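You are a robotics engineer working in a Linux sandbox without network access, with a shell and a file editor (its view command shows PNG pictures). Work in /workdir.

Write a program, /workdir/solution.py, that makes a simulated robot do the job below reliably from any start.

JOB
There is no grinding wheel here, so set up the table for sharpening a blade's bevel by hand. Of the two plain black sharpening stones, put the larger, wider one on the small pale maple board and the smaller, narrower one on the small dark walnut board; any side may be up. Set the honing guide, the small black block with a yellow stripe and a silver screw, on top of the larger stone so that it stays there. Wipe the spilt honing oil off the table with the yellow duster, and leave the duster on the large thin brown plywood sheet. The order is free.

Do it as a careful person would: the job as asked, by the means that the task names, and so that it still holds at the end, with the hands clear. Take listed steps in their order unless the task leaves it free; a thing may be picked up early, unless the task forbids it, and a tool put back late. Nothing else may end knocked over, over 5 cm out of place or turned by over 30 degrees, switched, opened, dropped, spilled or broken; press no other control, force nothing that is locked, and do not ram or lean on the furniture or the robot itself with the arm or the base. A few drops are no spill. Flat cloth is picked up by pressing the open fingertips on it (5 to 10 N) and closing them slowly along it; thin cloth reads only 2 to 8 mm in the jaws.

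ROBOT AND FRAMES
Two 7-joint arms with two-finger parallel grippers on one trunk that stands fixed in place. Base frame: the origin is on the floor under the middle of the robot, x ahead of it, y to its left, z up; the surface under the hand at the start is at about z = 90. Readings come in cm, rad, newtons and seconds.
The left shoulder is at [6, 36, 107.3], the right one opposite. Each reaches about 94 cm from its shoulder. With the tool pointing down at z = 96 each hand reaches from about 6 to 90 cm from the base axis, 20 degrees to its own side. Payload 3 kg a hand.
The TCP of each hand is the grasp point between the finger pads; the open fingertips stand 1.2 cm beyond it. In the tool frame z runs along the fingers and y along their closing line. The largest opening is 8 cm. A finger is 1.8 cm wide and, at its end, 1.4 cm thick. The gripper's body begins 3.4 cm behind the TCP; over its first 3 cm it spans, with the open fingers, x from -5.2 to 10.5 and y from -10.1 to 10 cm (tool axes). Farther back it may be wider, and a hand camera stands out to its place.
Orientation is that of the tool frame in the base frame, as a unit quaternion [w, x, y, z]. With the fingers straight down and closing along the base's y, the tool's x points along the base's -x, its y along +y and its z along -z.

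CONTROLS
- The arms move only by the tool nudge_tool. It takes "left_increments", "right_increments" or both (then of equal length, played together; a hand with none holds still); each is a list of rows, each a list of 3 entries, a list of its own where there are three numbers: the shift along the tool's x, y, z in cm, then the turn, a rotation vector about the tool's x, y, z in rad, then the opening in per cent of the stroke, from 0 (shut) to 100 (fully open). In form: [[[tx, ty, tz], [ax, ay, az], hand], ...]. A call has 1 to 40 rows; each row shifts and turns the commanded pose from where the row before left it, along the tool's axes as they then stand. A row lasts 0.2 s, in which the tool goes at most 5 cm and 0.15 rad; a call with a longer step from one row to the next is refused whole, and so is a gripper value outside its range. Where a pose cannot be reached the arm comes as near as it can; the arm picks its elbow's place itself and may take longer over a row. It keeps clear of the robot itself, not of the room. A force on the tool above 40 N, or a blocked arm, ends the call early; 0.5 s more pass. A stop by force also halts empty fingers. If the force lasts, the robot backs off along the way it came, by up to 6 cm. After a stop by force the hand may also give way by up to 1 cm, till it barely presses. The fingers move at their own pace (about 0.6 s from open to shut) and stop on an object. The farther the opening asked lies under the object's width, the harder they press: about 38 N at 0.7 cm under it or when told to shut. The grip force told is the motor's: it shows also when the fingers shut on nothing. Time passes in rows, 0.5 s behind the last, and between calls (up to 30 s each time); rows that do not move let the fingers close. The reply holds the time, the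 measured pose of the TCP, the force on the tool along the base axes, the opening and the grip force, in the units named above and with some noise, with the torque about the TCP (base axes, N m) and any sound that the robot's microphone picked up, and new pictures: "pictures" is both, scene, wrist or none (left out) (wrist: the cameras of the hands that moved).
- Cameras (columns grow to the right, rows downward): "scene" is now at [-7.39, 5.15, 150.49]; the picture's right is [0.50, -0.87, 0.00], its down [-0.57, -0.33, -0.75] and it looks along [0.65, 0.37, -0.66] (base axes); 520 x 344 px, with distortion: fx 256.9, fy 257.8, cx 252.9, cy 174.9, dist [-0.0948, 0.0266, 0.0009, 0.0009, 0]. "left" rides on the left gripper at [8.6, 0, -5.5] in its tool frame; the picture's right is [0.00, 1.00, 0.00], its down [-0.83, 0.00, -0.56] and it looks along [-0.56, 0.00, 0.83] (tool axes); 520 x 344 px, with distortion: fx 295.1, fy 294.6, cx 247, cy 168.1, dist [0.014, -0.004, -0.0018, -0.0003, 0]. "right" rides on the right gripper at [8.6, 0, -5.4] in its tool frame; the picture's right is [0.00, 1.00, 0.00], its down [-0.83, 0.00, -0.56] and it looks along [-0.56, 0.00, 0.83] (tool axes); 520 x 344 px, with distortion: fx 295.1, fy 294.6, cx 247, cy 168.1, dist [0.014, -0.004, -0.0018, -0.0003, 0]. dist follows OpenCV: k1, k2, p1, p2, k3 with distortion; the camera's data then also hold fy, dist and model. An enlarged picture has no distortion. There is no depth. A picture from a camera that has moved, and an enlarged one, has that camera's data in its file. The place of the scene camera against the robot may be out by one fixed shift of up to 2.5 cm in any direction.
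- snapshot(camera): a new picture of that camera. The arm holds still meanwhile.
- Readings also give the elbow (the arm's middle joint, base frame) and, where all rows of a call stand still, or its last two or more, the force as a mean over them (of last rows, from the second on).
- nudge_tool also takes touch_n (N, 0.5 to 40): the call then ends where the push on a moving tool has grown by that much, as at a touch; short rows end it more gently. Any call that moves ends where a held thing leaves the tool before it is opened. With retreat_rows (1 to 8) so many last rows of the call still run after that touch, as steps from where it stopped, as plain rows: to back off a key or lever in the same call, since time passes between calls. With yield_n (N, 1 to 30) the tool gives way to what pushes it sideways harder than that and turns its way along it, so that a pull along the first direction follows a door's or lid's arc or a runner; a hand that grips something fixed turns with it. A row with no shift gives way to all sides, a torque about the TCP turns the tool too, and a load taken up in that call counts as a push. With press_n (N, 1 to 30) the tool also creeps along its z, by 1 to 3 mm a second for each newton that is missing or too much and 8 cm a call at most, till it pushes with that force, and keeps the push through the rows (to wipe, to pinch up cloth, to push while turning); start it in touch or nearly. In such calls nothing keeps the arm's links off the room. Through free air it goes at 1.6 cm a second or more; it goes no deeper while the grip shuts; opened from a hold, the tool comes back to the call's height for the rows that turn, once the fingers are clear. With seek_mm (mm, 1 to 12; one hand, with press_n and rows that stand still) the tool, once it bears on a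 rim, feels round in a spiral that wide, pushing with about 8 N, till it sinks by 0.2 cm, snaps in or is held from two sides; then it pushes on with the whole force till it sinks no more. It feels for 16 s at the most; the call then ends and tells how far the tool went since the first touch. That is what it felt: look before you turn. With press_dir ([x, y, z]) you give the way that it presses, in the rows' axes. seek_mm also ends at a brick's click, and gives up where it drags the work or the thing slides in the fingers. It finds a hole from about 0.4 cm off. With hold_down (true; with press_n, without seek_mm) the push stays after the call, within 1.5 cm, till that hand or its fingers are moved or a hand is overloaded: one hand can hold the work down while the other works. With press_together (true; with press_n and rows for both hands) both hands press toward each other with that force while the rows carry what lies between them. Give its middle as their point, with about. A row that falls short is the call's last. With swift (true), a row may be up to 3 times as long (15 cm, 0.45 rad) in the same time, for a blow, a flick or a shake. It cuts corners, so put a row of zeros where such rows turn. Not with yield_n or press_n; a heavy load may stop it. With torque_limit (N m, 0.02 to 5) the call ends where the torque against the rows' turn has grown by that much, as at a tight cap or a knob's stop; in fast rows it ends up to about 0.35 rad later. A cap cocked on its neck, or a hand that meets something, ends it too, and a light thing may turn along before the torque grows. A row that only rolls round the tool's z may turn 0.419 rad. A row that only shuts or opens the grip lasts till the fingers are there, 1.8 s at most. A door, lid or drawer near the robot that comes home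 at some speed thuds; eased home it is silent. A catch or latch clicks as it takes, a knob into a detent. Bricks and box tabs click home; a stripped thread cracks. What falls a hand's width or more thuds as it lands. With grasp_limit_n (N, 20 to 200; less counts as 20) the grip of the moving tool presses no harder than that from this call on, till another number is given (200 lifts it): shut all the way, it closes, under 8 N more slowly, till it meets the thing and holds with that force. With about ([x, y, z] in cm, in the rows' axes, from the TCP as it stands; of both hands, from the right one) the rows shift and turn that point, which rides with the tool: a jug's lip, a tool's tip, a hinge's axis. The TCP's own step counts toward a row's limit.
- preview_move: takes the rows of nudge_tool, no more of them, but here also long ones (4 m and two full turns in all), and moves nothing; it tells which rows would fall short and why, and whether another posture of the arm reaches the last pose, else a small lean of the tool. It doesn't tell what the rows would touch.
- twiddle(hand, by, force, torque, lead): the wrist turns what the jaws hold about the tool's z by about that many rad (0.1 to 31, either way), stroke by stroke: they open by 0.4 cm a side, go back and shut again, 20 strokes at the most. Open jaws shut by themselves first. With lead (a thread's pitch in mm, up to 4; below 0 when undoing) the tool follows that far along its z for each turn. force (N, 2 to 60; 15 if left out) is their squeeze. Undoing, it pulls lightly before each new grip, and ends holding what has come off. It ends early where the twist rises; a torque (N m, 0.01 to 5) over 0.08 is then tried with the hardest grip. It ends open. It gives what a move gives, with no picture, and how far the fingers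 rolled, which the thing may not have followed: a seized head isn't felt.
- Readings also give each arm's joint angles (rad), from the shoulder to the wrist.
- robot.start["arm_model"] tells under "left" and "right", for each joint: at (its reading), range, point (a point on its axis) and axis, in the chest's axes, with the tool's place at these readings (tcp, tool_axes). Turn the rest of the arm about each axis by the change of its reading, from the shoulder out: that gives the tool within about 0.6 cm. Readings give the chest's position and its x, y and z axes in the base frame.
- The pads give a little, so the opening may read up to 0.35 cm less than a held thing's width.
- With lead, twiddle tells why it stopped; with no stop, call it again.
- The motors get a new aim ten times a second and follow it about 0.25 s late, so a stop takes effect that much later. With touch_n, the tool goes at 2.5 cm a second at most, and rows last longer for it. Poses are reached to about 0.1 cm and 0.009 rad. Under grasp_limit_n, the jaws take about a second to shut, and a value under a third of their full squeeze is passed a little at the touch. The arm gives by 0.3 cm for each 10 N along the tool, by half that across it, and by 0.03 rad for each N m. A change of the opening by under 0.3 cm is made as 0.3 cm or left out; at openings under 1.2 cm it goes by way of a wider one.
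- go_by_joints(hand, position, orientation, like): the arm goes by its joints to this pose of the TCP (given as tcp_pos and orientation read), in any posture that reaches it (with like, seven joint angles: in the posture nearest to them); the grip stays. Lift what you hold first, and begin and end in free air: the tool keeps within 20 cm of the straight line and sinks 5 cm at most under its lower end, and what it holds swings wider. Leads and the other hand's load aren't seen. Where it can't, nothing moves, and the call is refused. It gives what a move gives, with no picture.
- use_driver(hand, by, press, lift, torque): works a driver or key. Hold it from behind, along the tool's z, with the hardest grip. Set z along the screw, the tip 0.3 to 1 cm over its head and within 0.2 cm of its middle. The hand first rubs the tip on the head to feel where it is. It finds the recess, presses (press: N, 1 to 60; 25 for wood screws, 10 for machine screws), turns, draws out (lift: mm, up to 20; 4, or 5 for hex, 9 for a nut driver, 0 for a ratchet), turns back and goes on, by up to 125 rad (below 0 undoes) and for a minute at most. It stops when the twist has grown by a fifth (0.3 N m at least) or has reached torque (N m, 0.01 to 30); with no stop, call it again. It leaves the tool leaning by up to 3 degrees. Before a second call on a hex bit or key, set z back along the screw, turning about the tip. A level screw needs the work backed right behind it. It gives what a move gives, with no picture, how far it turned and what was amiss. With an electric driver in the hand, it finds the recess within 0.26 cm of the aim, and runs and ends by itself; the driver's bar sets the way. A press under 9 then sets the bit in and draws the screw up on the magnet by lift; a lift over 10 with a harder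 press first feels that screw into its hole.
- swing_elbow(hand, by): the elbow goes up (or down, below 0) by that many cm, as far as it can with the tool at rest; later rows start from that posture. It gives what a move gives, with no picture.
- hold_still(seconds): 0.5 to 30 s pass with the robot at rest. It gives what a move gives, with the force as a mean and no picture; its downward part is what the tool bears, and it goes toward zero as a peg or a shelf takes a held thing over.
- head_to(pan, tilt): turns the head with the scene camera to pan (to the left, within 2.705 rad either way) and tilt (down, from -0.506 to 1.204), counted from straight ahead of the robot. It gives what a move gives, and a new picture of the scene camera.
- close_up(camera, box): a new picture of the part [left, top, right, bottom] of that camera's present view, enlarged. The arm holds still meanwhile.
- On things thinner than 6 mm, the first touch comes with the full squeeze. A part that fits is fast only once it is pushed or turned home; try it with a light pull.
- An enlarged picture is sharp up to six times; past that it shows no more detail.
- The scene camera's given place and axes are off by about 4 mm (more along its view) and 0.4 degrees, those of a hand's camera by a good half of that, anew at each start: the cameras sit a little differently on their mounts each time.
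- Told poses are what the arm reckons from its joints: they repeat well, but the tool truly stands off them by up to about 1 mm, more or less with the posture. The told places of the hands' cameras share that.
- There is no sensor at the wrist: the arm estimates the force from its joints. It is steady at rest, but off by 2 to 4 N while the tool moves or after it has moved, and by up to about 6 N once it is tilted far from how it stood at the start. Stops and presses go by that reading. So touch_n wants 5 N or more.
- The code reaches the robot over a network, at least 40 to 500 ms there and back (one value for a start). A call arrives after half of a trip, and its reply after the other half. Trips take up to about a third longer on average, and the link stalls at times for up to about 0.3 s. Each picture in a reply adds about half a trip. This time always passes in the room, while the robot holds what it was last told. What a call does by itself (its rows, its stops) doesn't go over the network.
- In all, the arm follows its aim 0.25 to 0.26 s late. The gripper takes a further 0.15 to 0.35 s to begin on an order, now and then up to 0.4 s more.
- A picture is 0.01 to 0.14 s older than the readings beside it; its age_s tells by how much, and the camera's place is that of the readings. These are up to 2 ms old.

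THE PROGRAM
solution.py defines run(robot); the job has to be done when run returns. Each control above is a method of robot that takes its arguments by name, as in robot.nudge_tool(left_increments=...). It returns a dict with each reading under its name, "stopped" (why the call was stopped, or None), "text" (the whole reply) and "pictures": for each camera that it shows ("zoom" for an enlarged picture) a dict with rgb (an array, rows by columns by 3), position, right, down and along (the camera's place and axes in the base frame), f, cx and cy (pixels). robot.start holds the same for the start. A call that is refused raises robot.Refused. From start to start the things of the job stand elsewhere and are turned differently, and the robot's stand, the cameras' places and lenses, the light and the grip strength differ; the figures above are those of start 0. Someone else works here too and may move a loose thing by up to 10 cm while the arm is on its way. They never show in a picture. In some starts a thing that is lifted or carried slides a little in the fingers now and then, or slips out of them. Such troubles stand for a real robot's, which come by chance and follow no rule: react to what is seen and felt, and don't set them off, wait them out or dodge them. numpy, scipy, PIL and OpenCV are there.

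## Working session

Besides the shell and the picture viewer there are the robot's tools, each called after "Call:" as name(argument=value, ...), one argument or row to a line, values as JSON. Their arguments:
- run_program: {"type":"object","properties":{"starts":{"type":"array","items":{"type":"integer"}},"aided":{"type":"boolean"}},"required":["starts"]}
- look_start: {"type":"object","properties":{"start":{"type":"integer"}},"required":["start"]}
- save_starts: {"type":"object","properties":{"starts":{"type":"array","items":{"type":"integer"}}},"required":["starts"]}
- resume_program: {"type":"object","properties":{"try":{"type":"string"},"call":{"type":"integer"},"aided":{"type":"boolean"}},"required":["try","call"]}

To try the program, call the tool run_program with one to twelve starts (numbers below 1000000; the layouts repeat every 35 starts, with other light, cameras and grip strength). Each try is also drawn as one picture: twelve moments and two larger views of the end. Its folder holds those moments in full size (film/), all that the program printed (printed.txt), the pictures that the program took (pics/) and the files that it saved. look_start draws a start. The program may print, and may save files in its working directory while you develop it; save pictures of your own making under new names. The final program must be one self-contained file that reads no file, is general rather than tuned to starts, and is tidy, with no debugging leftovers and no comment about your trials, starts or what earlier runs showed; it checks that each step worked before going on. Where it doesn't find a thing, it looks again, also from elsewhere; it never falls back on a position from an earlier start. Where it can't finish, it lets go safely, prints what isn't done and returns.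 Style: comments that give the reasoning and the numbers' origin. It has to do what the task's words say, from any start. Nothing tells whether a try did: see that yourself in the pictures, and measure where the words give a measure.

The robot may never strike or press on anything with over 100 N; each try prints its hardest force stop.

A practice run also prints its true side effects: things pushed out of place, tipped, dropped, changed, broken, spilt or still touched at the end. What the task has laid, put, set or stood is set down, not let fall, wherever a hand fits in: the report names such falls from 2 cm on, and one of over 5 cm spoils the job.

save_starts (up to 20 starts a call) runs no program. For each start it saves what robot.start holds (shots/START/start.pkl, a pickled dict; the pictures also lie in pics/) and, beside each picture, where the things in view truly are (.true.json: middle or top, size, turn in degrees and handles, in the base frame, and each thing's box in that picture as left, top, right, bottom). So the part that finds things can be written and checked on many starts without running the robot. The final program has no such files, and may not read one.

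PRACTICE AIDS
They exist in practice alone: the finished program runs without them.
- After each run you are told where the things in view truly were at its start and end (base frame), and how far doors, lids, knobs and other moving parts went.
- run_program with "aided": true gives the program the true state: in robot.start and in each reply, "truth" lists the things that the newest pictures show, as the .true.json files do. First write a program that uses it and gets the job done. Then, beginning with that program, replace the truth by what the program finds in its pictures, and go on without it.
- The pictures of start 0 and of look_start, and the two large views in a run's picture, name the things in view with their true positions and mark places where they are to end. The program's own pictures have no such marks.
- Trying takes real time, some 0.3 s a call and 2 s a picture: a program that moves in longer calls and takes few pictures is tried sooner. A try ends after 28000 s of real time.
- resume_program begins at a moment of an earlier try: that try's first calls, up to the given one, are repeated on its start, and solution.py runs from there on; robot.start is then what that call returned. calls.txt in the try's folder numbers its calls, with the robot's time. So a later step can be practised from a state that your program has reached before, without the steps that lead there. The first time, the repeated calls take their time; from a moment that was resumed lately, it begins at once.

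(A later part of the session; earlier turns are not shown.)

```bash
cd /workdir/dev && cat p4_plan.py p5_motion.py
```

```text
# ------------------------------------------------------------------ planning

FINGER_ROOM = 2.6     # the jaws open by this much more than a block is wide
APPROACH = 8.0        # straight run along the fingers into and out of a grip
HOVER = 2.0           # a carried block passes this far over what is under it
TRAVEL = 119.0        # free travel: a stone with the guide on it ends at 107, and the tool may sag by 5
TILTS = np.radians([0, -12, 12, -22, 22, -31, 31, -39, 39])


@dataclass(frozen=True, eq=False)
class Grip:
    """A block in the fingers: its centre and axes in the tool frame."""
    block: Box
    width: float
    centre: np.ndarray
    axes: np.ndarray

    @classmethod
    def at(cls, pose, block, width):
        axes = tool_axes(pose)
        return cls(block, width, (block.centre - pose[:3]) @ axes, axes.T @ block.axes)

    @property
    def opening(self):
        """For the guide there is room for its screw too, should that stand out sideways."""
        return min(8.0, self.width + FINGER_ROOM + (1.6 if self.block.name == GUIDE else 0.0))

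    def level(self):
        """The tilt at which the block is level, and then its yaw less the tool's."""
        up = self.axes[:, 2]
        tilt = np.arctan2(-up[0], -up[2])
        along = tool_axes([0, 0, 0, 0, tilt]) @ self.axes[:, 0]
        return tilt, np.arctan2(along[1], along[0])

    def poses(self, centres, yaws):
        """Tool poses, at those yaws, that hold the block level with its centre at those places."""
        poses = np.column_stack([centres, yaws, np.full(len(yaws), self.level()[0])])
        return shifted(poses, -tool_axes(poses) @ self.centre)

    def seen_at(self, pose):
        """The block as it would stand if let go at that pose."""
        centre = pose[:3] + tool_axes(pose) @ self.centre
        return replace(self.block, xy=centre[:2], yaw=pose[3] + self.level()[1],
                       foot=centre[2] - self.block.size[2] / 2)


@dataclass(frozen=True, eq=False)
class Spot:
    """Where a block may be set down; with a yaw, only lengthwise along that."""
    xy: np.ndarray
    height: float
    cost: float = 0.0
    yaw: float = None


def gap_cost(gap):
    """Under 0.5 cm is within what the cameras can be wrong by; from 2 cm on all is well."""
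    return np.where(gap < 0.5, np.inf, 1.2 * np.maximum(0, 2.0 - gap))


def way_out(arm, pose):
    """Poses from a grip back along the fingers and up to the travelling height."""
    near = backed_off(pose, APPROACH)
    return np.vstack([pose, between([pose, near, arm.raised(near, TRAVEL)], 2.5, 1)])


def tilt_cost(tilt):
    """Upright grips are the deepest; with the camera on the lower side it also sees less."""
    return np.abs(tilt) * np.where(tilt > 0, 2.8, 1.6)


def grasps(arm, block, obstacles):
    """All (cost, pose, grip) with which this arm can take the block from above."""
    options = []
    for quarter, tilt in product(range(4), TILTS):
        run, width = block.size[quarter % 2], block.size[1 - quarter % 2]
        if width > 5.0:
            continue
        # As deep as leaves 0.8 cm between the block and the gripper's body (3.4 behind the
        # TCP) and 0.4 cm under the gripper, since a deep grip outlasts a little sliding.
        # A tilted hand gains depth by gripping a little to its own side of the middle.
        yaw, aside = block.yaw + quarter * np.pi / 2, min(0.8, 0.5 * run * abs(np.sin(tilt)))
        edges = [(run / 2, block.top), (run / 2 - 0.7, block.bulk.top)]
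        least = max(z - (2.6 - (out - aside) * abs(np.sin(tilt))) / np.cos(tilt) for out, z in edges)
        height = max(least, block.top - 2.4, block.foot + lowest_point(tilt) + 0.4)
        if block.top - height < 0.75:
            continue
        pose = arm.wound(shifted([*block.xy, height, yaw, tilt], -np.sign(tilt) * aside * heading(yaw)))
        grip, way = Grip.at(pose, block, width), way_out(arm, pose)
        cost = arm.solve(np.vstack([way, shifted(pose, 3 * UP)]))[1].max() + tilt_cost(tilt)
        if np.isfinite(cost):
            cost += gap_cost(obstacles.clearance(arm, way, grip.opening).min())
        if np.isfinite(cost):
            options.append((float(cost), pose, grip))
    return sorted(options, key=lambda option: option[0])


def best_placing(arm, grip, spots, obstacles, from_yaw):
    """(cost, tool pose) for setting the gripped block down on one of the spots, or None."""
    twist = grip.level()[1]
    rows = [(*spot.xy, spot.height + grip.block.size[2] / 2, yaw, spot.cost) for spot in spots
            for yaw in (from_yaw + np.arange(18) * np.pi / 9 if spot.yaw is None
                        else spot.yaw - twist + np.arange(2) * np.pi)]
    if not rows:
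        return None
    rows = np.array(rows)
    poses = arm.wound(grip.poses(rows[:, :3], rows[:, 3]))
    cost = rows[:, 4] + arm.solve(shifted(poses, (HOVER + 1) * UP))[1] + 0.25 * np.abs(poses[:, 3] - from_yaw)
    best = (np.inf, None)
    for i in np.argsort(cost)[:60]:
        if cost[i] >= best[0]:
            break
        leaving = way_out(arm, poses[i])
        if np.isfinite(arm.solve(leaving)[1]).all():
            gap = min(obstacles.clearance(arm, leaving, grip.opening).min(),
                      obstacles.clearance(arm, shifted(poses[i], HOVER * UP), grip.width, grip)[0] + 0.3)
            total = cost[i] + float(gap_cost(gap))
            if total < best[0]:
                best = (total, poses[i])
    return best if best[1] is not None else None


def best_move(arms, block, spots, boxes):
    """(cost, arm, grasp pose, grip, placing pose) for bringing the block to a spot, or None."""
    obstacles = Obstacles([box for box in boxes if box.name != block.name])
    options = sorted(((*option, arm) for arm in arms for option in grasps(arm, block, obstacles)),
                     key=lambda option: option[0])
    best = None
    for cost, pose, grip, arm in options:
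        if best and cost >= best[0]:
            break
        placing = best_placing(arm, grip, spots, obstacles, pose[3])
        if placing and (not best or cost + placing[0] < best[0]):
            best = (cost + placing[0], arm, pose, grip, placing[1])
    return best


def carrying_way(arm, grip, start, end, boxes, on_bench):
    """Poses from start to end that keep the block as low as it can pass, so that a slip is a
    short fall: straight or round a corner if there is room, else over the top of everything."""
    obstacles = Obstacles(boxes)
    hang = start[2] - grip.seen_at(start).foot
    boards = max([box.top for box in boxes if box.name in BOARD_SIZE], default=TABLE)
    tallest = max(box.bulk.top for box in boxes)
    run = end[:3] - start[:3]
    aside = np.cross(UP, run) / max(np.linalg.norm(run[:2]), 1e-6)
    for height in sorted({boards, TABLE + 4.5, (TABLE + tallest) / 2, tallest, tallest + 3}):
        level = max(height + HOVER + hang, start[2], end[2])
        first, last = (shifted(pose, (level - pose[2]) * UP) for pose in (start, end))
        if level - end[2] > 4:
            last = arm.raised(end, level) if np.isinf(arm.solve(last)[1][0]) else last
        if level - start[2] > 4:
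            first = arm.raised(start, level) if np.isinf(arm.solve(first)[1][0]) else first
        for detour, share in [(0, 0.5)] + list(product((5, -5, 10, -10), (0.5, 0.25, 0.75))):
            corner = shifted(first + share * (last - first), detour * aside)
            if detour and not on_bench(corner[:2]):
                continue
            way = [start, first, corner, last, end]
            steps = np.vstack([start, between(way, 1.5, 0.15)])
            if np.isinf(arm.solve(steps)[1]).any():
                continue
            gaps = obstacles.clearance(arm, steps, grip.width, grip)
            # Near either end a neighbour may stand closer than would do on the way.
            need = np.minimum(1.7, np.minimum(*(gaps[k] - 0.15 + 0.25 * np.linalg.norm(
                steps[:, :2] - steps[k, :2], axis=1) for k in (0, -1))))
            if (gaps >= need).all():
                return way[1:]
    return None


def best_cloth_pose(arm, places, obstacles, opening, from_yaw=None, strokes=((0, 0, 0),), fits=None):
    """(cost, pose) for working with the fingertips down on one of the places, or None.

    Each place is (x, y, height of the surface, cost). The pose has to do for all the strokes
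    (offsets from it) as well; `fits` may rule poses out.
    """
    rows = np.array([(x, y, z + lowest_point(tilt), yaw, tilt, cost + 1.5 * tilt_cost(tilt))
                     for tilt in TILTS[TILTS < 0.25] for yaw in np.arange(18) * np.pi / 9
                     for x, y, z, cost in places])
    if fits is not None:
        rows = rows[fits(rows[:, :5])]
    if not len(rows):
        return None
    poses = arm.wound(rows[:, :5])
    cost = rows[:, 5] + (0 if from_yaw is None else 0.25 * np.abs(poses[:, 3] - from_yaw))
    cost = cost + arm.solve(poses)[1]
    best = (np.inf, None)
    for i in np.argsort(cost)[:80]:
        if cost[i] >= best[0]:
            break
        way = np.vstack([between([poses[i], arm.raised(poses[i], TRAVEL + 6)], 3, 1)]
                        + [shifted(poses[i], stroke) for stroke in strokes])
        if np.isfinite(arm.solve(way)[1]).all():
            total = cost[i] + float(gap_cost(obstacles.clearance(arm, way, opening).min()))
            if total < best[0]:
                best = (total, poses[i])
    return best if best[1] is not None else None



def sightings(arms, xy):
    """(arm, poses) for up to two near pictures of a place, from different sides."""
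    camera, ray = np.array([8.6, 0.0, -5.5]), np.array([-0.4, 0.0, 0.92])      # the ray passes over the fingers
    poses = np.array([(*xy, TRAVEL + 3, yaw, tilt) for yaw in np.arange(12) * np.pi / 6 for tilt in (0, -0.2, 0.2)])
    eyes, rays = tool_axes(poses) @ camera, tool_axes(poses) @ ray
    poses[:, :2] -= (eyes + rays * ((TABLE + 4 - poses[:, 2] - eyes[:, 2]) / rays[:, 2])[:, None])[:, :2]
    best = (np.inf, None, [])
    for arm in arms:
        wound = arm.wound(poses)
        cost = arm.solve(wound)[1] + np.abs(wound[:, 4]) + 0.3 * np.abs(wound[:, 3] - arm.bearing(wound))
        first = cost.argmin()
        other = np.where(np.abs(wrap(wound[:, 3] - wound[first, 3])) > 1.0, cost, np.inf)
        if cost[first] < best[0]:
            best = (cost[first], arm, [wound[first]] + [wound[other.argmin()]] * int(np.isfinite(other.min())))
    return best[1:]

# ------------------------------------------------------------------ moving

class Hand:
    """One hand of the robot: its moves, its jaws, its camera and its last readings."""

    def __init__(self, robot, name):
        self.robot, self.name, self.arm = robot, name, Arm(robot.start, name)
        self.reading = robot.start
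        self.opening = 8.0            # what the jaws were last told
        self.load = None              # a Grip, DUSTER or None
        self.yaw = 0.0
        self.start_bearing = self.arm.bearing(self.pose)
        self.first_view = View(robot.start["pictures"][name], self)
        self.tint = bench_tint([self.first_view])

    def call(self, control, **arguments):
        reply = getattr(self.robot, control)(**arguments)
        if self.name + "_tcp_pos" in reply:
            self.reading = reply
            self.yaw = self.pose[3]
        return reply

    @property
    def axes(self):
        w, x, y, z = self.reading[self.name + "_orientation"]
        return Rotation.from_quat([x, y, z, w]).as_matrix()

    @property
    def pose(self):
        axes = self.axes
        yaw = self.yaw + wrap(np.arctan2(-axes[0, 1], axes[1, 1]) - self.yaw)
        tilt = np.arctan2(axes[:, 2] @ heading(yaw), -axes[2, 2])
        return np.array([*self.reading[self.name + "_tcp_pos"], yaw, tilt])

    @property
    def width(self):
        return self.reading[self.name + "_gripper_width"]

    @property
    def held(self):
        return self.load.seen_at(self.pose) if isinstance(self.load, Grip) else None

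    def nudge(self, rows, **options):
        """Plays rows of (shift, turn, opening in cm); tells whether they ended at a touch."""
        rows = [[np.round(shift, 4).tolist(), np.round(turn, 5).tolist(), float(np.clip(cm * 12.5, 0, 100))]
                for shift, turn, cm in rows]
        why = self.call("nudge_tool", **{self.name + "_increments": rows}, **options)["stopped"]
        touched = bool(why) and "touch_n" in options and "as was asked" in why
        if why and not touched:
            raise Trouble(f"the {self.name} hand {why}")
        return touched

    def move(self, *poses, step=4.0, turn=0.14, **options):
        """Goes straight from pose to pose; tells whether it ended early at a touch."""
        way = between([self.pose, *map(np.asarray, poses)], step, turn)
        for calls_left in range(int(np.ceil(len(way) / 36)), 0, -1):
            part, way = np.split(way, [int(np.ceil(len(way) / calls_left))])
            place, axes, rows = self.pose[:3], self.axes, []
            for pose, next_axes in zip(part, tool_axes(part)):
                rows.append(((pose[:3] - place) @ axes, Rotation.from_matrix(axes.T @ next_axes).as_rotvec(),
                             self.opening))
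                place, axes = pose[:3], next_axes
            if self.nudge(self.within_limits(rows), **options):
                return True
            self.yaw = part[-1, 3]
            if "press_n" not in options and np.linalg.norm(self.pose[:3] - place) > 1.5:
                raise Trouble(f"the {self.name} hand fell short of where it was to go")
        return False

    @staticmethod
    def within_limits(rows):
        """Splits any row that is over 5 cm or 0.15 rad, as a first row that also levels may be."""
        out = []
        for shift, turn, opening in rows:
            parts = int(max(np.linalg.norm(shift) / 4.9, np.linalg.norm(turn) / 0.148)) + 1
            out += [(shift / parts, turn / parts, opening)] * parts
        return out

    def jaws(self, opening, rows=1, **options):
        """Opens or shuts, evenly over so many rows, and waits for the fingers."""
        steps = np.linspace(min(self.opening, 8.0) if self.load is None else self.width, opening, rows + 1)[1:]
        self.opening = opening
        self.nudge([(np.zeros(3), np.zeros(3), cm) for cm in [*steps, opening, opening]], **options)

    def rise(self):
        """Up to the travelling height, first along the fingers if they are down among things."""
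        pose = self.pose
        if pose[2] < TRAVEL - 1:
            near = backed_off(pose, min(APPROACH, max(0.0, TRAVEL - 8 - pose[2])))
            self.move(near, self.arm.raised(near, TRAVEL), step=3.0)

    def travel(self, pose):
        """The empty hand goes, high up, to the pose, arriving in the posture that was planned for."""
        self.rise()
        x, y, z, w = Rotation.from_matrix(tool_axes(pose)).as_quat().tolist()
        try:
            reply = self.call("go_by_joints", hand=self.name, position=pose[:3].tolist(), orientation=[w, x, y, z],
                              like=self.arm.solve(pose)[0][0].tolist())
        except self.robot.Refused:
            self.move(pose)
            return
        if reply["stopped"]:
            raise Trouble(f"the {self.name} hand {reply['stopped']}")
        self.yaw = pose[3]

    def look(self):
        return View(self.call("snapshot", camera=self.name)["pictures"][self.name], self).balance(self.tint)

    def perch(self, bearing, distance=50.0, height=131.0, yaw=None, tilt=0.0):
        """A pose high over the bench; 50 cm out, the elbow stands right over the shoulder."""
        xy = (self.arm.shoulder + distance * heading(bearing))[:2]
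        return self.arm.wound([*xy, height, bearing if yaw is None else yaw, tilt])

    def stations(self, sway):
        """Three poses from which this hand's camera covers its side of the bench: outward,
        inward, and back toward the robot."""
        bearing = self.start_bearing + sway
        return [self.perch(bearing, distance, 134.0, bearing / 2 + self.arm.side * outward, tilt)
                for distance, outward, tilt in ((52, 0.3, -0.1), (46, -0.7, -0.1), (38, 0.0, -0.35))]

    def look_around(self, sway):
        """Pictures from the stations, at the first of which the hand has to be."""
        views = [self.look()]
        for pose in self.stations(sway)[1:]:
            self.move(pose)
            views.append(self.look())
        if self.first_view is not None:
            views.append(self.first_view)
            self.first_view, self.tint = None, bench_tint(views)
        return [view.balance(self.tint) for view in views]

    def make_room(self, places):
        """Swings out just far enough for the other arm to work at these places."""
        side = self.arm.side
        needed = max(side * self.start_bearing, (side * self.arm.bearing(np.array(places))).max() + 0.85)
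        if side * self.arm.bearing(self.pose) < needed - 0.05 or self.pose[2] < 128 \
                or self.arm.distance(self.pose) > 55:
            self.travel(self.perch(side * needed))
```

```bash
cd /workdir/dev && cat p6_job.py
```

```text
# ------------------------------------------------------------------ the job

class Job(Scene):
    def __init__(self, robot):
        super().__init__()
        self.robot = robot
        self.hands = {name: Hand(robot, name) for name in HANDS}
        self.arms = [hand.arm for hand in self.hands.values()]
        self.bench = None             # outline of a part of the bench top that is surely there
        self.doubt = True             # is a survey needed before anything more is done?
        self.surveyed = False         # has nothing been handled since the last survey?
        self.vain_surveys = 0
        self.missed = Counter()       # how often each thing seemed to have left its place

    def take_turn(self, arm, places):
        """The hand of that arm, once the other one is out of its way."""
        self.surveyed = False
        for hand in self.hands.values():
            if hand.arm is not arm:
                hand.make_room([place[:2] for place in places])
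        return self.hands[arm.hand]

    def on_bench(self, xy):
        return cv2.pointPolygonTest(self.bench, tuple(map(float, xy)), True) > -1.0

    # ---- looking

    def survey(self):
        """Finds everything in pictures from high up, and in nearer ones where those leave doubt.
        A survey that fails is repeated from other places."""
        self.doubt = True
        sway = (0.0, 0.25, -0.25)[self.vain_surveys % 3]
        self.vain_surveys += 1
        # The hand that has reached over to the other's side goes back first.
        hands = sorted(self.hands.values(), key=lambda hand: hand.arm.side * (hand.arm.bearing(hand.pose) - hand.start_bearing))
        for hand in hands:
            hand.travel(hand.stations(sway)[0])
        views = [view for hand in hands for view in hand.look_around(sway)]
        before = self.things
        unsure = self.read(views, before)
        if unsure:
            for xy in unsure.values():
                views += self.look_nearer(xy) if xy is not None else []
            unsure = self.read(views, before, lenient=True)
        if self.spill is None and self.vain_surveys < 3:
            unsure["oil"] = None
        if unsure:
            raise Trouble(f"the pictures do not show the {', '.join(unsure)}")
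        if self.bench is None:
            marks = [thing.xy for thing in (*self.things.values(), self.cloth, self.oil) if thing.xy is not None]
            self.bench = cv2.convexHull(np.array(marks, np.float32))
        self.doubt, self.surveyed, self.vain_surveys = False, True, 0

    def look_nearer(self, xy):
        arm, poses = sightings(self.arms, xy)
        views = []
        for pose in poses:
            hand = self.take_turn(arm, poses)
            hand.travel(pose)
            views.append(hand.look())
        return views

    def look_at(self, hand, name):
        """Finds that thing anew in a near picture, and notes if another one has left its place."""
        view, held = hand.look(), hand.held
        self.follow(view, name, held)
        for other in self.others(name):
            # A thing that surveys have twice found again where it seemed missing is just hard to see.
            if (held is None or other.name != held.name) and self.missed[other.name] < 2 \
                    and self.gone(view, other.name, held):
                self.missed[other.name] += not self.doubt
                self.doubt = True
        return self.things[name]

    # ---- what is done and what comes next

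    def in_place(self, name):
        block, under = self.things[name], self.things[BELONGS_ON[name]]
        if abs(block.foot - under.top) > 0.5:
            return False
        if name == GUIDE:
            return under.inset(block.xy) > 0.3
        return under.inset(block.corners()).min() > 0

    def duster_in_place(self):
        return np.mean(self.things[PLYWOOD].inset(self.cloth.points) > -0.5) > 0.93

    def to_do(self):
        """The things that still need handling. The duster comes first: it may lie over a board,
        and no stack is there yet to be brushed by it."""
        return ([DUSTER] * bool(self.oil.area or not self.duster_in_place())
                + [name for name in (SMALL, LARGE, GUIDE) if not self.in_place(name)])

    def undone(self):
        if self.doubt:
            return ["the last look did not show all things, so no part of the job is known to be done"]
        return ([f"the {name} is not on the {BELONGS_ON[name]}" for name in BLOCK_SIZE if not self.in_place(name)]
                + ["no oil was found"] * (self.spill is None)
                + ["oil is left on the bench"] * bool(self.oil.area)
                + ["the duster is not on the plywood"] * (not self.duster_in_place()))

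    def duster_step(self):
        """Uses the duster, or first moves a block that stands in its way."""
        for name in BLOCK_SIZE:
            if self.hinders_duster(self.things[name]):
                return self.clear_away(name)
        plan = self.plan_duster(list(self.things.values()))
        if plan:
            return self.use_duster(*plan)
        for name in BLOCK_SIZE:
            if self.plan_duster(self.others(name)):
                return self.clear_away(name)
        for name in (LARGE, SMALL):
            if not self.in_place(name):
                return self.clear_away(name)
        raise Trouble("there is no way to handle the duster")

    # ---- places for blocks

    def home_spots(self, name):
        under = self.things[BELONGS_ON[name]]
        if name == GUIDE:
            # Lengthwise on the stone there is most leeway along the guide, where it can slide.
            return [Spot(under.xy, under.top, 4 * abs(skew), under.yaw + skew) for skew in (0, -0.3, 0.3, -0.6, 0.6)]
        block, spots = self.things[name], []
        for offset, yaw in product(product((0, -2, 2, -3.5, 3.5), (0, -1.2, 1.2)), np.arange(12) * np.pi / 12):
            put = replace(block, xy=under.xy + under.axes[:2, :2] @ offset, yaw=under.yaw + yaw)
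            if under.inset(put.corners()).min() > 1.0:
                spots.append(Spot(put.xy, under.top, 0.5 * np.linalg.norm(offset), put.yaw))
        return self.with_room_for_guide(spots) if name == LARGE else spots

    def with_room_for_guide(self, spots):
        """The spots for the larger stone, each charged with what it would take to put the guide on it."""
        guide, height = self.things[GUIDE], self.things[LARGE].size[2]
        obstacles = Obstacles([box for box in self.others(GUIDE) if box.name != LARGE])
        tops = np.array([(*spot.xy, spot.height + height + 2.3 + HOVER + 1, spot.yaw) for spot in spots])
        extra = np.full(len(spots), 6.0)
        for arm in self.arms:
            direct = {}
            for cost, pose, _ in grasps(arm, guide, obstacles):
                direct.setdefault(pose[4], cost)
            for tilt, flip in product(TILTS[:5], (0, np.pi)):
                poses = arm.wound(np.column_stack([tops[:, :3], tops[:, 3] + flip, np.full(len(tops), tilt)]))
                extra = np.minimum(extra, direct.get(tilt, 3 + tilt_cost(tilt)) + arm.solve(poses)[1])
        return [replace(spot, cost=spot.cost + more) for spot, more in zip(spots, extra - extra.min())]

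    def parking_spots(self, name):
        """Bare places on the bench, well away from all other things and from the duster's work."""
        block, spots = self.things[name], []
        low, high = self.bench.reshape(-1, 2).min(0), self.bench.reshape(-1, 2).max(0)
        for xy in product(np.arange(low[0], high[0], 2.0), np.arange(low[1], high[1], 2.0)):
            put = replace(block, xy=np.array(xy), foot=TABLE)
            if not self.on_bench(xy) or self.hinders_duster(put, 1.5):
                continue
            gaps = [-box.inset(put.xy) - np.hypot(*block.size[:2]) / 2 for box in self.others(name)]
            if min(gaps) > 1.0:
                spots.append(Spot(put.xy, TABLE, 0.03 * np.linalg.norm(put.xy - block.xy) + 0.3 * max(0, 5 - min(gaps))))
        return spots

    def relay_spots(self, name):
        """Parking places at which the arm nearer to the block's goal can take it over."""
        block, goal = self.things[name], self.things[BELONGS_ON[name]]
        arm = min(self.arms, key=lambda arm: arm.distance(goal.xy))
        spots = [replace(spot, yaw=arm.bearing(spot.xy) + skew) for spot in self.parking_spots(name)
                 for skew in (0, -0.4, 0.4) if np.linalg.norm(spot.xy - block.xy) > 4]
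        if not spots:
            return []
        taking = np.full(len(spots), np.inf)
        for tilt in TILTS[:5]:
            poses = arm.wound([(*spot.xy, TABLE + block.size[2] - 1, spot.yaw, tilt) for spot in spots])
            high = [arm.raised(backed_off(pose, APPROACH), TRAVEL) for pose in poses]
            taking = np.minimum(taking, arm.solve(poses)[1] + arm.solve(high)[1] + tilt_cost(tilt))
        return [replace(spot, cost=spot.cost + cost) for spot, cost in zip(spots, taking) if np.isfinite(cost)]

    def hinders_duster(self, block, spare=0.0):
        """Could the cloth sweep the block over? Held by its middle it spreads some 10 cm, and the
        strokes go 1.5 cm beyond the oil."""
        if not self.oil.area and self.duster_in_place():
            return False
        return (self.cloth.distance(block) < 3.0 + spare
                or self.things[PLYWOOD].inset(block.xy) > -1.0 - spare
                or bool(self.oil.area) and self.oil.distance(block) < 11.0 + spare)

    def clear_away(self, name):
        """Out of the duster's way: straight to its board if that is out of the way too."""
        def home(name):
            block, under = self.things[name], self.things[BELONGS_ON[name]]
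            if name == GUIDE or self.cloth.distance(under) < 1.0:
                return []
            spots = self.home_spots(name)
            put = [replace(block, xy=spot.xy, yaw=spot.yaw, foot=spot.height) for spot in spots]
            return [spot for spot, box in zip(spots, put) if not self.hinders_duster(box, 1.0)]

        plan = None if self.in_place(name) else best_move(self.arms, self.things[name], home(name), self.others(name))
        staying = [box for box in self.others(name) if box.name in BOARD_SIZE or not self.hinders_duster(box)]
        if plan and self.plan_duster(staying + [plan[3].seen_at(plan[4])]):
            return self.move_block(name, home)
        return self.move_block(name, self.parking_spots)

    def bring_home(self, name):
        under = self.things[BELONGS_ON[name]]
        for other in self.others(name):
            stray = other.name in BLOCK_SIZE and other is not under and not self.in_place(other.name)
            if stray and under.inset(other.xy) > 0:
                return self.move_block(other.name, self.home_spots if other.name != GUIDE else self.parking_spots,
                                       self.parking_spots)
        return self.move_block(name, self.home_spots, self.relay_spots)

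    # ---- moving a block

    def move_block(self, name, *choices):
        """Brings the block to a spot from the first of the choices that is within reach."""
        block, guide = self.things[name], self.things[GUIDE]
        if name != GUIDE and guide.foot > block.top - 0.5 and block.inset(guide.xy) > -1:
            return self.move_block(GUIDE, self.parking_spots)
        for spots in choices:
            plan = best_move(self.arms, block, spots(name), self.others(name))
            if plan:
                break
        else:
            raise Trouble(f"there is no way to move the {name}")
        _, arm, grasp, grip, placing = plan
        hand = self.take_turn(arm, [grasp, placing])
        if self.pick_up(hand, grasp, grip):
            self.set_down(hand, spots, placing)

    def pick_up(self, hand, grasp, grip):
        """False if things are no longer where the plan had them, so that a new one is needed."""
        name, planned = grip.block.name, grip.block
        hand.travel(hand.arm.raised(backed_off(grasp, APPROACH), TRAVEL))
        for last_look in (False, True):
            block = self.look_at(hand, name)
            turn = wrap(block.yaw - planned.yaw, np.pi)
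            pose = shifted(grasp, block.centre - grasp[:3] + turned(turn) @ (grasp[:3] - planned.centre))
            pose[3] += turn
            clear = Obstacles(self.others(name)).clearance(hand.arm, way_out(hand.arm, pose), grip.opening).min()
            if self.doubt or clear < 0.4 or np.linalg.norm(block.centre - planned.centre) > 2 or abs(turn) > 0.35:
                hand.rise()
                return False
            if not last_look:
                hand.opening = grip.opening
                hand.move(backed_off(pose, APPROACH), step=3.0)
        if hand.move(backed_off(pose, APPROACH - 1.5), pose, step=0.5, touch_n=8):
            raise Trouble(f"the fingers met something on their way to the {name}")
        if np.linalg.norm(self.look_at(hand, name).xy - block.xy) > 0.9:
            hand.rise()
            return False
        # Slowly, so that the jaws push the block to their middle and square it without tipping it.
        hand.jaws(grip.width - 0.9, rows=5)
        # A guide that lies on its side is hard to tell from an upright one, and up to 1.9 cm wider.
        if not -0.5 < hand.width - grip.width < (2.2 if name == GUIDE else 0.3):
            hand.jaws(grip.opening, rows=4)
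            raise Trouble(f"the jaws found something other than the {name}")
        hand.opening, hand.load = 0.0, replace(grip, width=hand.width)
        hand.move(shifted(pose, HOVER * UP), step=0.7)
        self.check_load(hand)
        return True

    def check_load(self, hand):
        if abs(hand.width - hand.load.width) > 0.5:
            raise Trouble(f"the {hand.load.block.name} has slipped out of the fingers")

    def set_down(self, hand, spots, placing):
        name = hand.load.block.name
        for _ in range(5):
            self.carry(hand, self.viewpoint(hand, placing))
            if hand.load.seen_at(placing).foot > TABLE + 0.5:
                self.find_support(hand)
            choice = best_placing(hand.arm, hand.load, spots(name), Obstacles(self.others(name)), placing[3])
            if choice is None:
                raise Trouble(f"the place for the {name} is out of reach now")
            off, placing = choice[1] - placing, choice[1]
            if np.linalg.norm(off[:3]) < 1.5 and np.linalg.norm(off[3:]) < 0.4:
                break
        else:
            raise Trouble(f"the place for the {name} does not stay put")
        hand.move(shifted(placing, HOVER * UP), step=1.5, turn=0.1)
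        self.check_load(hand)
        self.let_go(hand, placing)
        self.look_at(hand, name)
        hand.rise()

    def viewpoint(self, hand, placing):
        """Just over the place; but the guide would hide the stone from there, so it waits beside it."""
        over = shifted(placing, HOVER * UP)
        if hand.load.seen_at(placing).foot < TABLE + 4:
            return over
        beside = np.array([shifted(over, side * heading(placing[3] + np.pi / 2)) for side in (-5.0, 5.0)])
        gaps = Obstacles(self.others(GUIDE)).clearance(hand.arm, beside, hand.load.width, hand.load)
        cost = hand.arm.solve(beside)[1] + gap_cost(gaps) + 0.05 * np.linalg.norm(beside[:, :2] - hand.pose[:2], axis=1)
        return beside[cost.argmin()] if np.isfinite(cost.min()) else over

    def find_support(self, hand):
        """Looks for what the held block is to go on; from higher up if that is not in view."""
        name = BELONGS_ON[hand.load.block.name]
        try:
            self.look_at(hand, name)
        except Trouble:
            hand.move(hand.arm.raised(hand.pose, hand.pose[2] + 10), step=2.0)
            self.look_at(hand, name)

    def carry(self, hand, pose):
        way = carrying_way(hand.arm, hand.load, hand.pose, pose, self.others(hand.load.block.name), self.on_bench)
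        if way is None:
            raise Trouble(f"there is no way to carry the {hand.load.block.name}")
        hand.move(*way, step=2.5, turn=0.12)
        self.check_load(hand)

    def let_go(self, hand, placing):
        """Lowers the block till it stands, opens slowly so that it can settle, and draws back."""
        grip, deepest = hand.load, shifted(placing, -1.2 * UP)
        for _ in range(6):
            before = hand.pose[2]
            if not hand.move(deepest, step=0.15, touch_n=6):
                raise Trouble(f"there is nothing under the {grip.block.name}")
            # The force reading wanders by some newtons, so an early touch counts only if it repeats.
            if hand.pose[2] < placing[2] + 0.25 or before - hand.pose[2] < 0.3:
                break
        self.check_load(hand)
        pose = hand.pose
        hand.jaws(grip.width + 0.6, rows=3)
        hand.load = None
        self.things[grip.block.name] = replace(grip.seen_at(pose), foot=grip.seen_at(placing).foot)
        hand.jaws(grip.opening, rows=2)
        hand.move(backed_off(pose, 4), backed_off(pose, APPROACH), step=1.0)

    # ---- the duster

    def strokes(self, yaw=0.0):
        """Corners of a back-and-forth path over the oil, 1.5 cm beyond it, as offsets from its middle."""
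        local = (self.oil.points - self.oil.xy) @ turned(yaw)[:2, :2]
        low, high = local.min(0) - 1.5, local.max(0) + 1.5
        lanes = np.linspace(low[0], high[0], int(np.ceil((high[0] - low[0]) / 1.8)) + 1)
        ends = [(x, y, 0) for i, x in enumerate(lanes) for y in (low[1], high[1])[::1 - 2 * (i % 2)]]
        return np.array(ends) @ turned(yaw).T

    def plan_pinch(self, arm, boxes):
        """The pinch nearest the cloth's middle with both fingertips on cloth at one height."""
        boards = [box for box in boxes if box.name in BOARD_SIZE]
        offsets = [np.zeros(2)] + [r * heading(arm.bearing(self.cloth.xy) + np.pi + a)[:2]
                                   for r in (2, 4, 6, 8) for a in (0, -0.6, 0.6)]
        places = [(*(self.cloth.xy + d), support_height(self.cloth.xy + d, boards) + 0.3, 0.45 * np.linalg.norm(d))
                  for d in offsets]

        def fits(poses):
            feet = np.array(list(product((-1.5, 1.5), (-6.0, 0.0, 6.0), (0.0,))))
            feet = poses[:, None, :3] + feet @ turned(poses[:, 3]).transpose(0, 2, 1)
            return self.cloth.covers(feet).all(1) & (np.ptp(support_height(feet[..., :2], boards), axis=1) == 0)

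        raised = [box for box in boxes if box.name in BLOCK_SIZE or box.inset(self.cloth.xy) < 0]
        return best_cloth_pose(arm, places, Obstacles(raised), 8.0, fits=fits)

    def plan_laying(self, arm, boxes, from_yaw):
        """On the plywood; if that is out of this arm's reach, on the wiped place for the other one."""
        sheet = self.things[PLYWOOD]
        inward = -heading(arm.bearing(sheet.xy))[:2]
        places = [(*(sheet.xy + r * inward), sheet.top + 1.5, 0.8 * r) for r in (0, 1.5, 3)]
        if self.spill is not None and np.linalg.norm(self.cloth.xy - self.spill.xy) > 8:
            places.append((*self.spill.xy, TABLE + 1.5, 8.0))
        return best_cloth_pose(arm, places, Obstacles([box for box in boxes if box.name != PLYWOOD]), 5.0, from_yaw)

    def plan_duster(self, boxes):
        """(arm, pinch pose, wiping pose or None, laying pose) by the better arm, or None."""
        best = (np.inf, None)
        for arm in self.arms:
            if not (pinch := self.plan_pinch(arm, boxes)):
                continue
            wipe = (0.0, None)
            if self.oil.area:
                reach = np.linalg.norm(self.oil.points - self.oil.xy, axis=1).max() + 2.5
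                wipe = best_cloth_pose(arm, [(*self.oil.xy, TABLE + 0.8, 0)], Obstacles(boxes), 1.0, pinch[1][3],
                                       reach * heading(np.arange(8) * np.pi / 4))
            lay = wipe and self.plan_laying(arm, boxes, (pinch[1] if wipe[1] is None else wipe[1])[3])
            if lay and pinch[0] + wipe[0] + lay[0] < best[0]:
                best = (pinch[0] + wipe[0] + lay[0], (arm, pinch[1], wipe[1], lay[1]))
        return best[1]

    def use_duster(self, arm, pinch, wipe, lay):
        hand = self.take_turn(arm, [pose for pose in (pinch, wipe, lay) if pose is not None])
        cloth = self.cloth
        hand.opening = 8.0
        hand.travel(arm.raised(pinch, TRAVEL))
        hand.jaws(8.0)
        for height in (None, pinch[2] + 14):
            if height:
                hand.move(arm.raised(pinch, height))
            if self.missed[DUSTER] < 3 and not self.duster_stayed(hand.look()):
                self.missed[DUSTER] += 1
                self.doubt = True
                return
        self.pinch_up(hand, pinch)
        # Half the cloth's diagonal hangs down, and as much more as the pinch is off its middle.
        hang = CLOTH_RADIUS + np.linalg.norm(pinch[:2] - cloth.xy)
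        height = max(box.bulk.top for box in self.things.values()) + hang + 2
        self.lift_cloth(hand, height)
        if wipe is not None:
            self.lower_cloth(hand, wipe, height)
            self.wipe(hand, wipe)
            self.lift_cloth(hand, height)
        self.lower_cloth(hand, lay, height)
        hand.jaws(5.0, rows=3)
        hand.load = None
        hand.move(shifted(hand.pose, 2 * UP), arm.raised(lay, TRAVEL + 4), step=2.5)
        self.doubt = True

    def down(self, hand):
        """Straight down, in the tool's axes."""
        return (-hand.axes[2]).round(4).tolist()

    def pinch_up(self, hand, pinch):
        hand.move(shifted(pinch, 3 * UP), step=3.0)
        hand.move(shifted(pinch, -0.6 * UP), step=0.3, touch_n=6)
        press = {"press_n": 7, "press_dir": self.down(hand)}
        hand.nudge([(np.zeros(3), np.zeros(3), cm) for cm in [8.0] * 4 + [*np.linspace(7.6, 0, 20)] + [0.0] * 3], **press)
        hand.opening, hand.load = 0.0, DUSTER

    def check_cloth(self, hand):
        if hand.width < 0.12:
            raise Trouble("the duster is not in the fingers")

    def lift_cloth(self, hand, height):
        pose = hand.pose
        hand.move(shifted(pose, 2 * UP), hand.arm.raised(pose, height), step=2.0)
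        self.check_cloth(hand)

    def lower_cloth(self, hand, pose, height):
        """Over the place, high enough for the cloth to hang clear of all, then down onto it."""
        hand.move(hand.arm.raised(pose, height), step=3.0)
        self.check_cloth(hand)
        hand.move(shifted(pose, 3 * UP), step=2.5)
        hand.move(pose, step=0.4, touch_n=6)
        self.check_cloth(hand)

    def wipe(self, hand, pose):
        press = {"press_n": 6, "press_dir": self.down(hand)}
        hand.nudge([(np.zeros(3), np.zeros(3), 0.0)] * 3, **press)
        for part in np.array_split(self.strokes(pose[3]), 2):
            level = shifted(pose, (hand.pose[2] - pose[2]) * UP)
            hand.move(*(shifted(level, stroke) for stroke in part), step=1.5, **press)
            self.check_cloth(hand)
        self.oil = Patch([], self.oil.cell)

    # ---- the whole

    def recover(self):
        """After any trouble: whatever is still held is set down, and both hands come up."""
        for hand in self.hands.values():
            hand.call("hold_still", seconds=0.5)
            grip = hand.load
            if isinstance(grip, Grip) and abs(hand.width - grip.width) < 1.0:
                self.put_aside(hand)
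            elif grip == DUSTER and hand.width > 0.12:
                pose = hand.pose
                hand.move(shifted(pose, (TABLE + 5 - pose[2]) * UP), step=1.0, touch_n=8)
            if hand.load is not None:
                hand.jaws(min(8.0, hand.width + FINGER_ROOM), rows=3)
                hand.load = None
            hand.rise()

    def put_aside(self, hand):
        name = hand.load.block.name
        self.things[name] = hand.load.seen_at(hand.pose)
        choice = best_placing(hand.arm, hand.load, self.parking_spots(name), Obstacles(self.others(name)), hand.pose[3])
        placing = choice[1] if choice else shifted(hand.pose, (TABLE - self.things[name].foot) * UP)
        hand.move(shifted(hand.pose, HOVER * UP), step=1.0)
        if choice:
            self.carry(hand, shifted(placing, HOVER * UP))
        self.let_go(hand, placing)

    def work(self):
        """Goes on till a survey shows everything done. A thing that keeps failing lets the
        others go first, and is given up in the end."""
        tries = Counter()
        for _ in range(60):
            try:
                if self.doubt or not (self.surveyed or self.to_do()):
                    self.recover()
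                    self.survey()
                name = min(self.to_do(), key=lambda name: tries[name] // 6, default=None)
                if name is None or tries[name] >= 12:
                    break
                tries[name] += 1
                self.duster_step() if name == DUSTER else self.bring_home(name)
            except (Trouble, self.robot.Refused) as trouble:
                print(f"Trouble: {trouble}.")
                self.doubt = True
                if self.vain_surveys >= 5:
                    break
        with suppress(Trouble, self.robot.Refused):
            self.recover()


def run(robot):
    job = Job(robot)
    job.work()
    for item in job.undone():
        print(f"Not done: {item}.")
```

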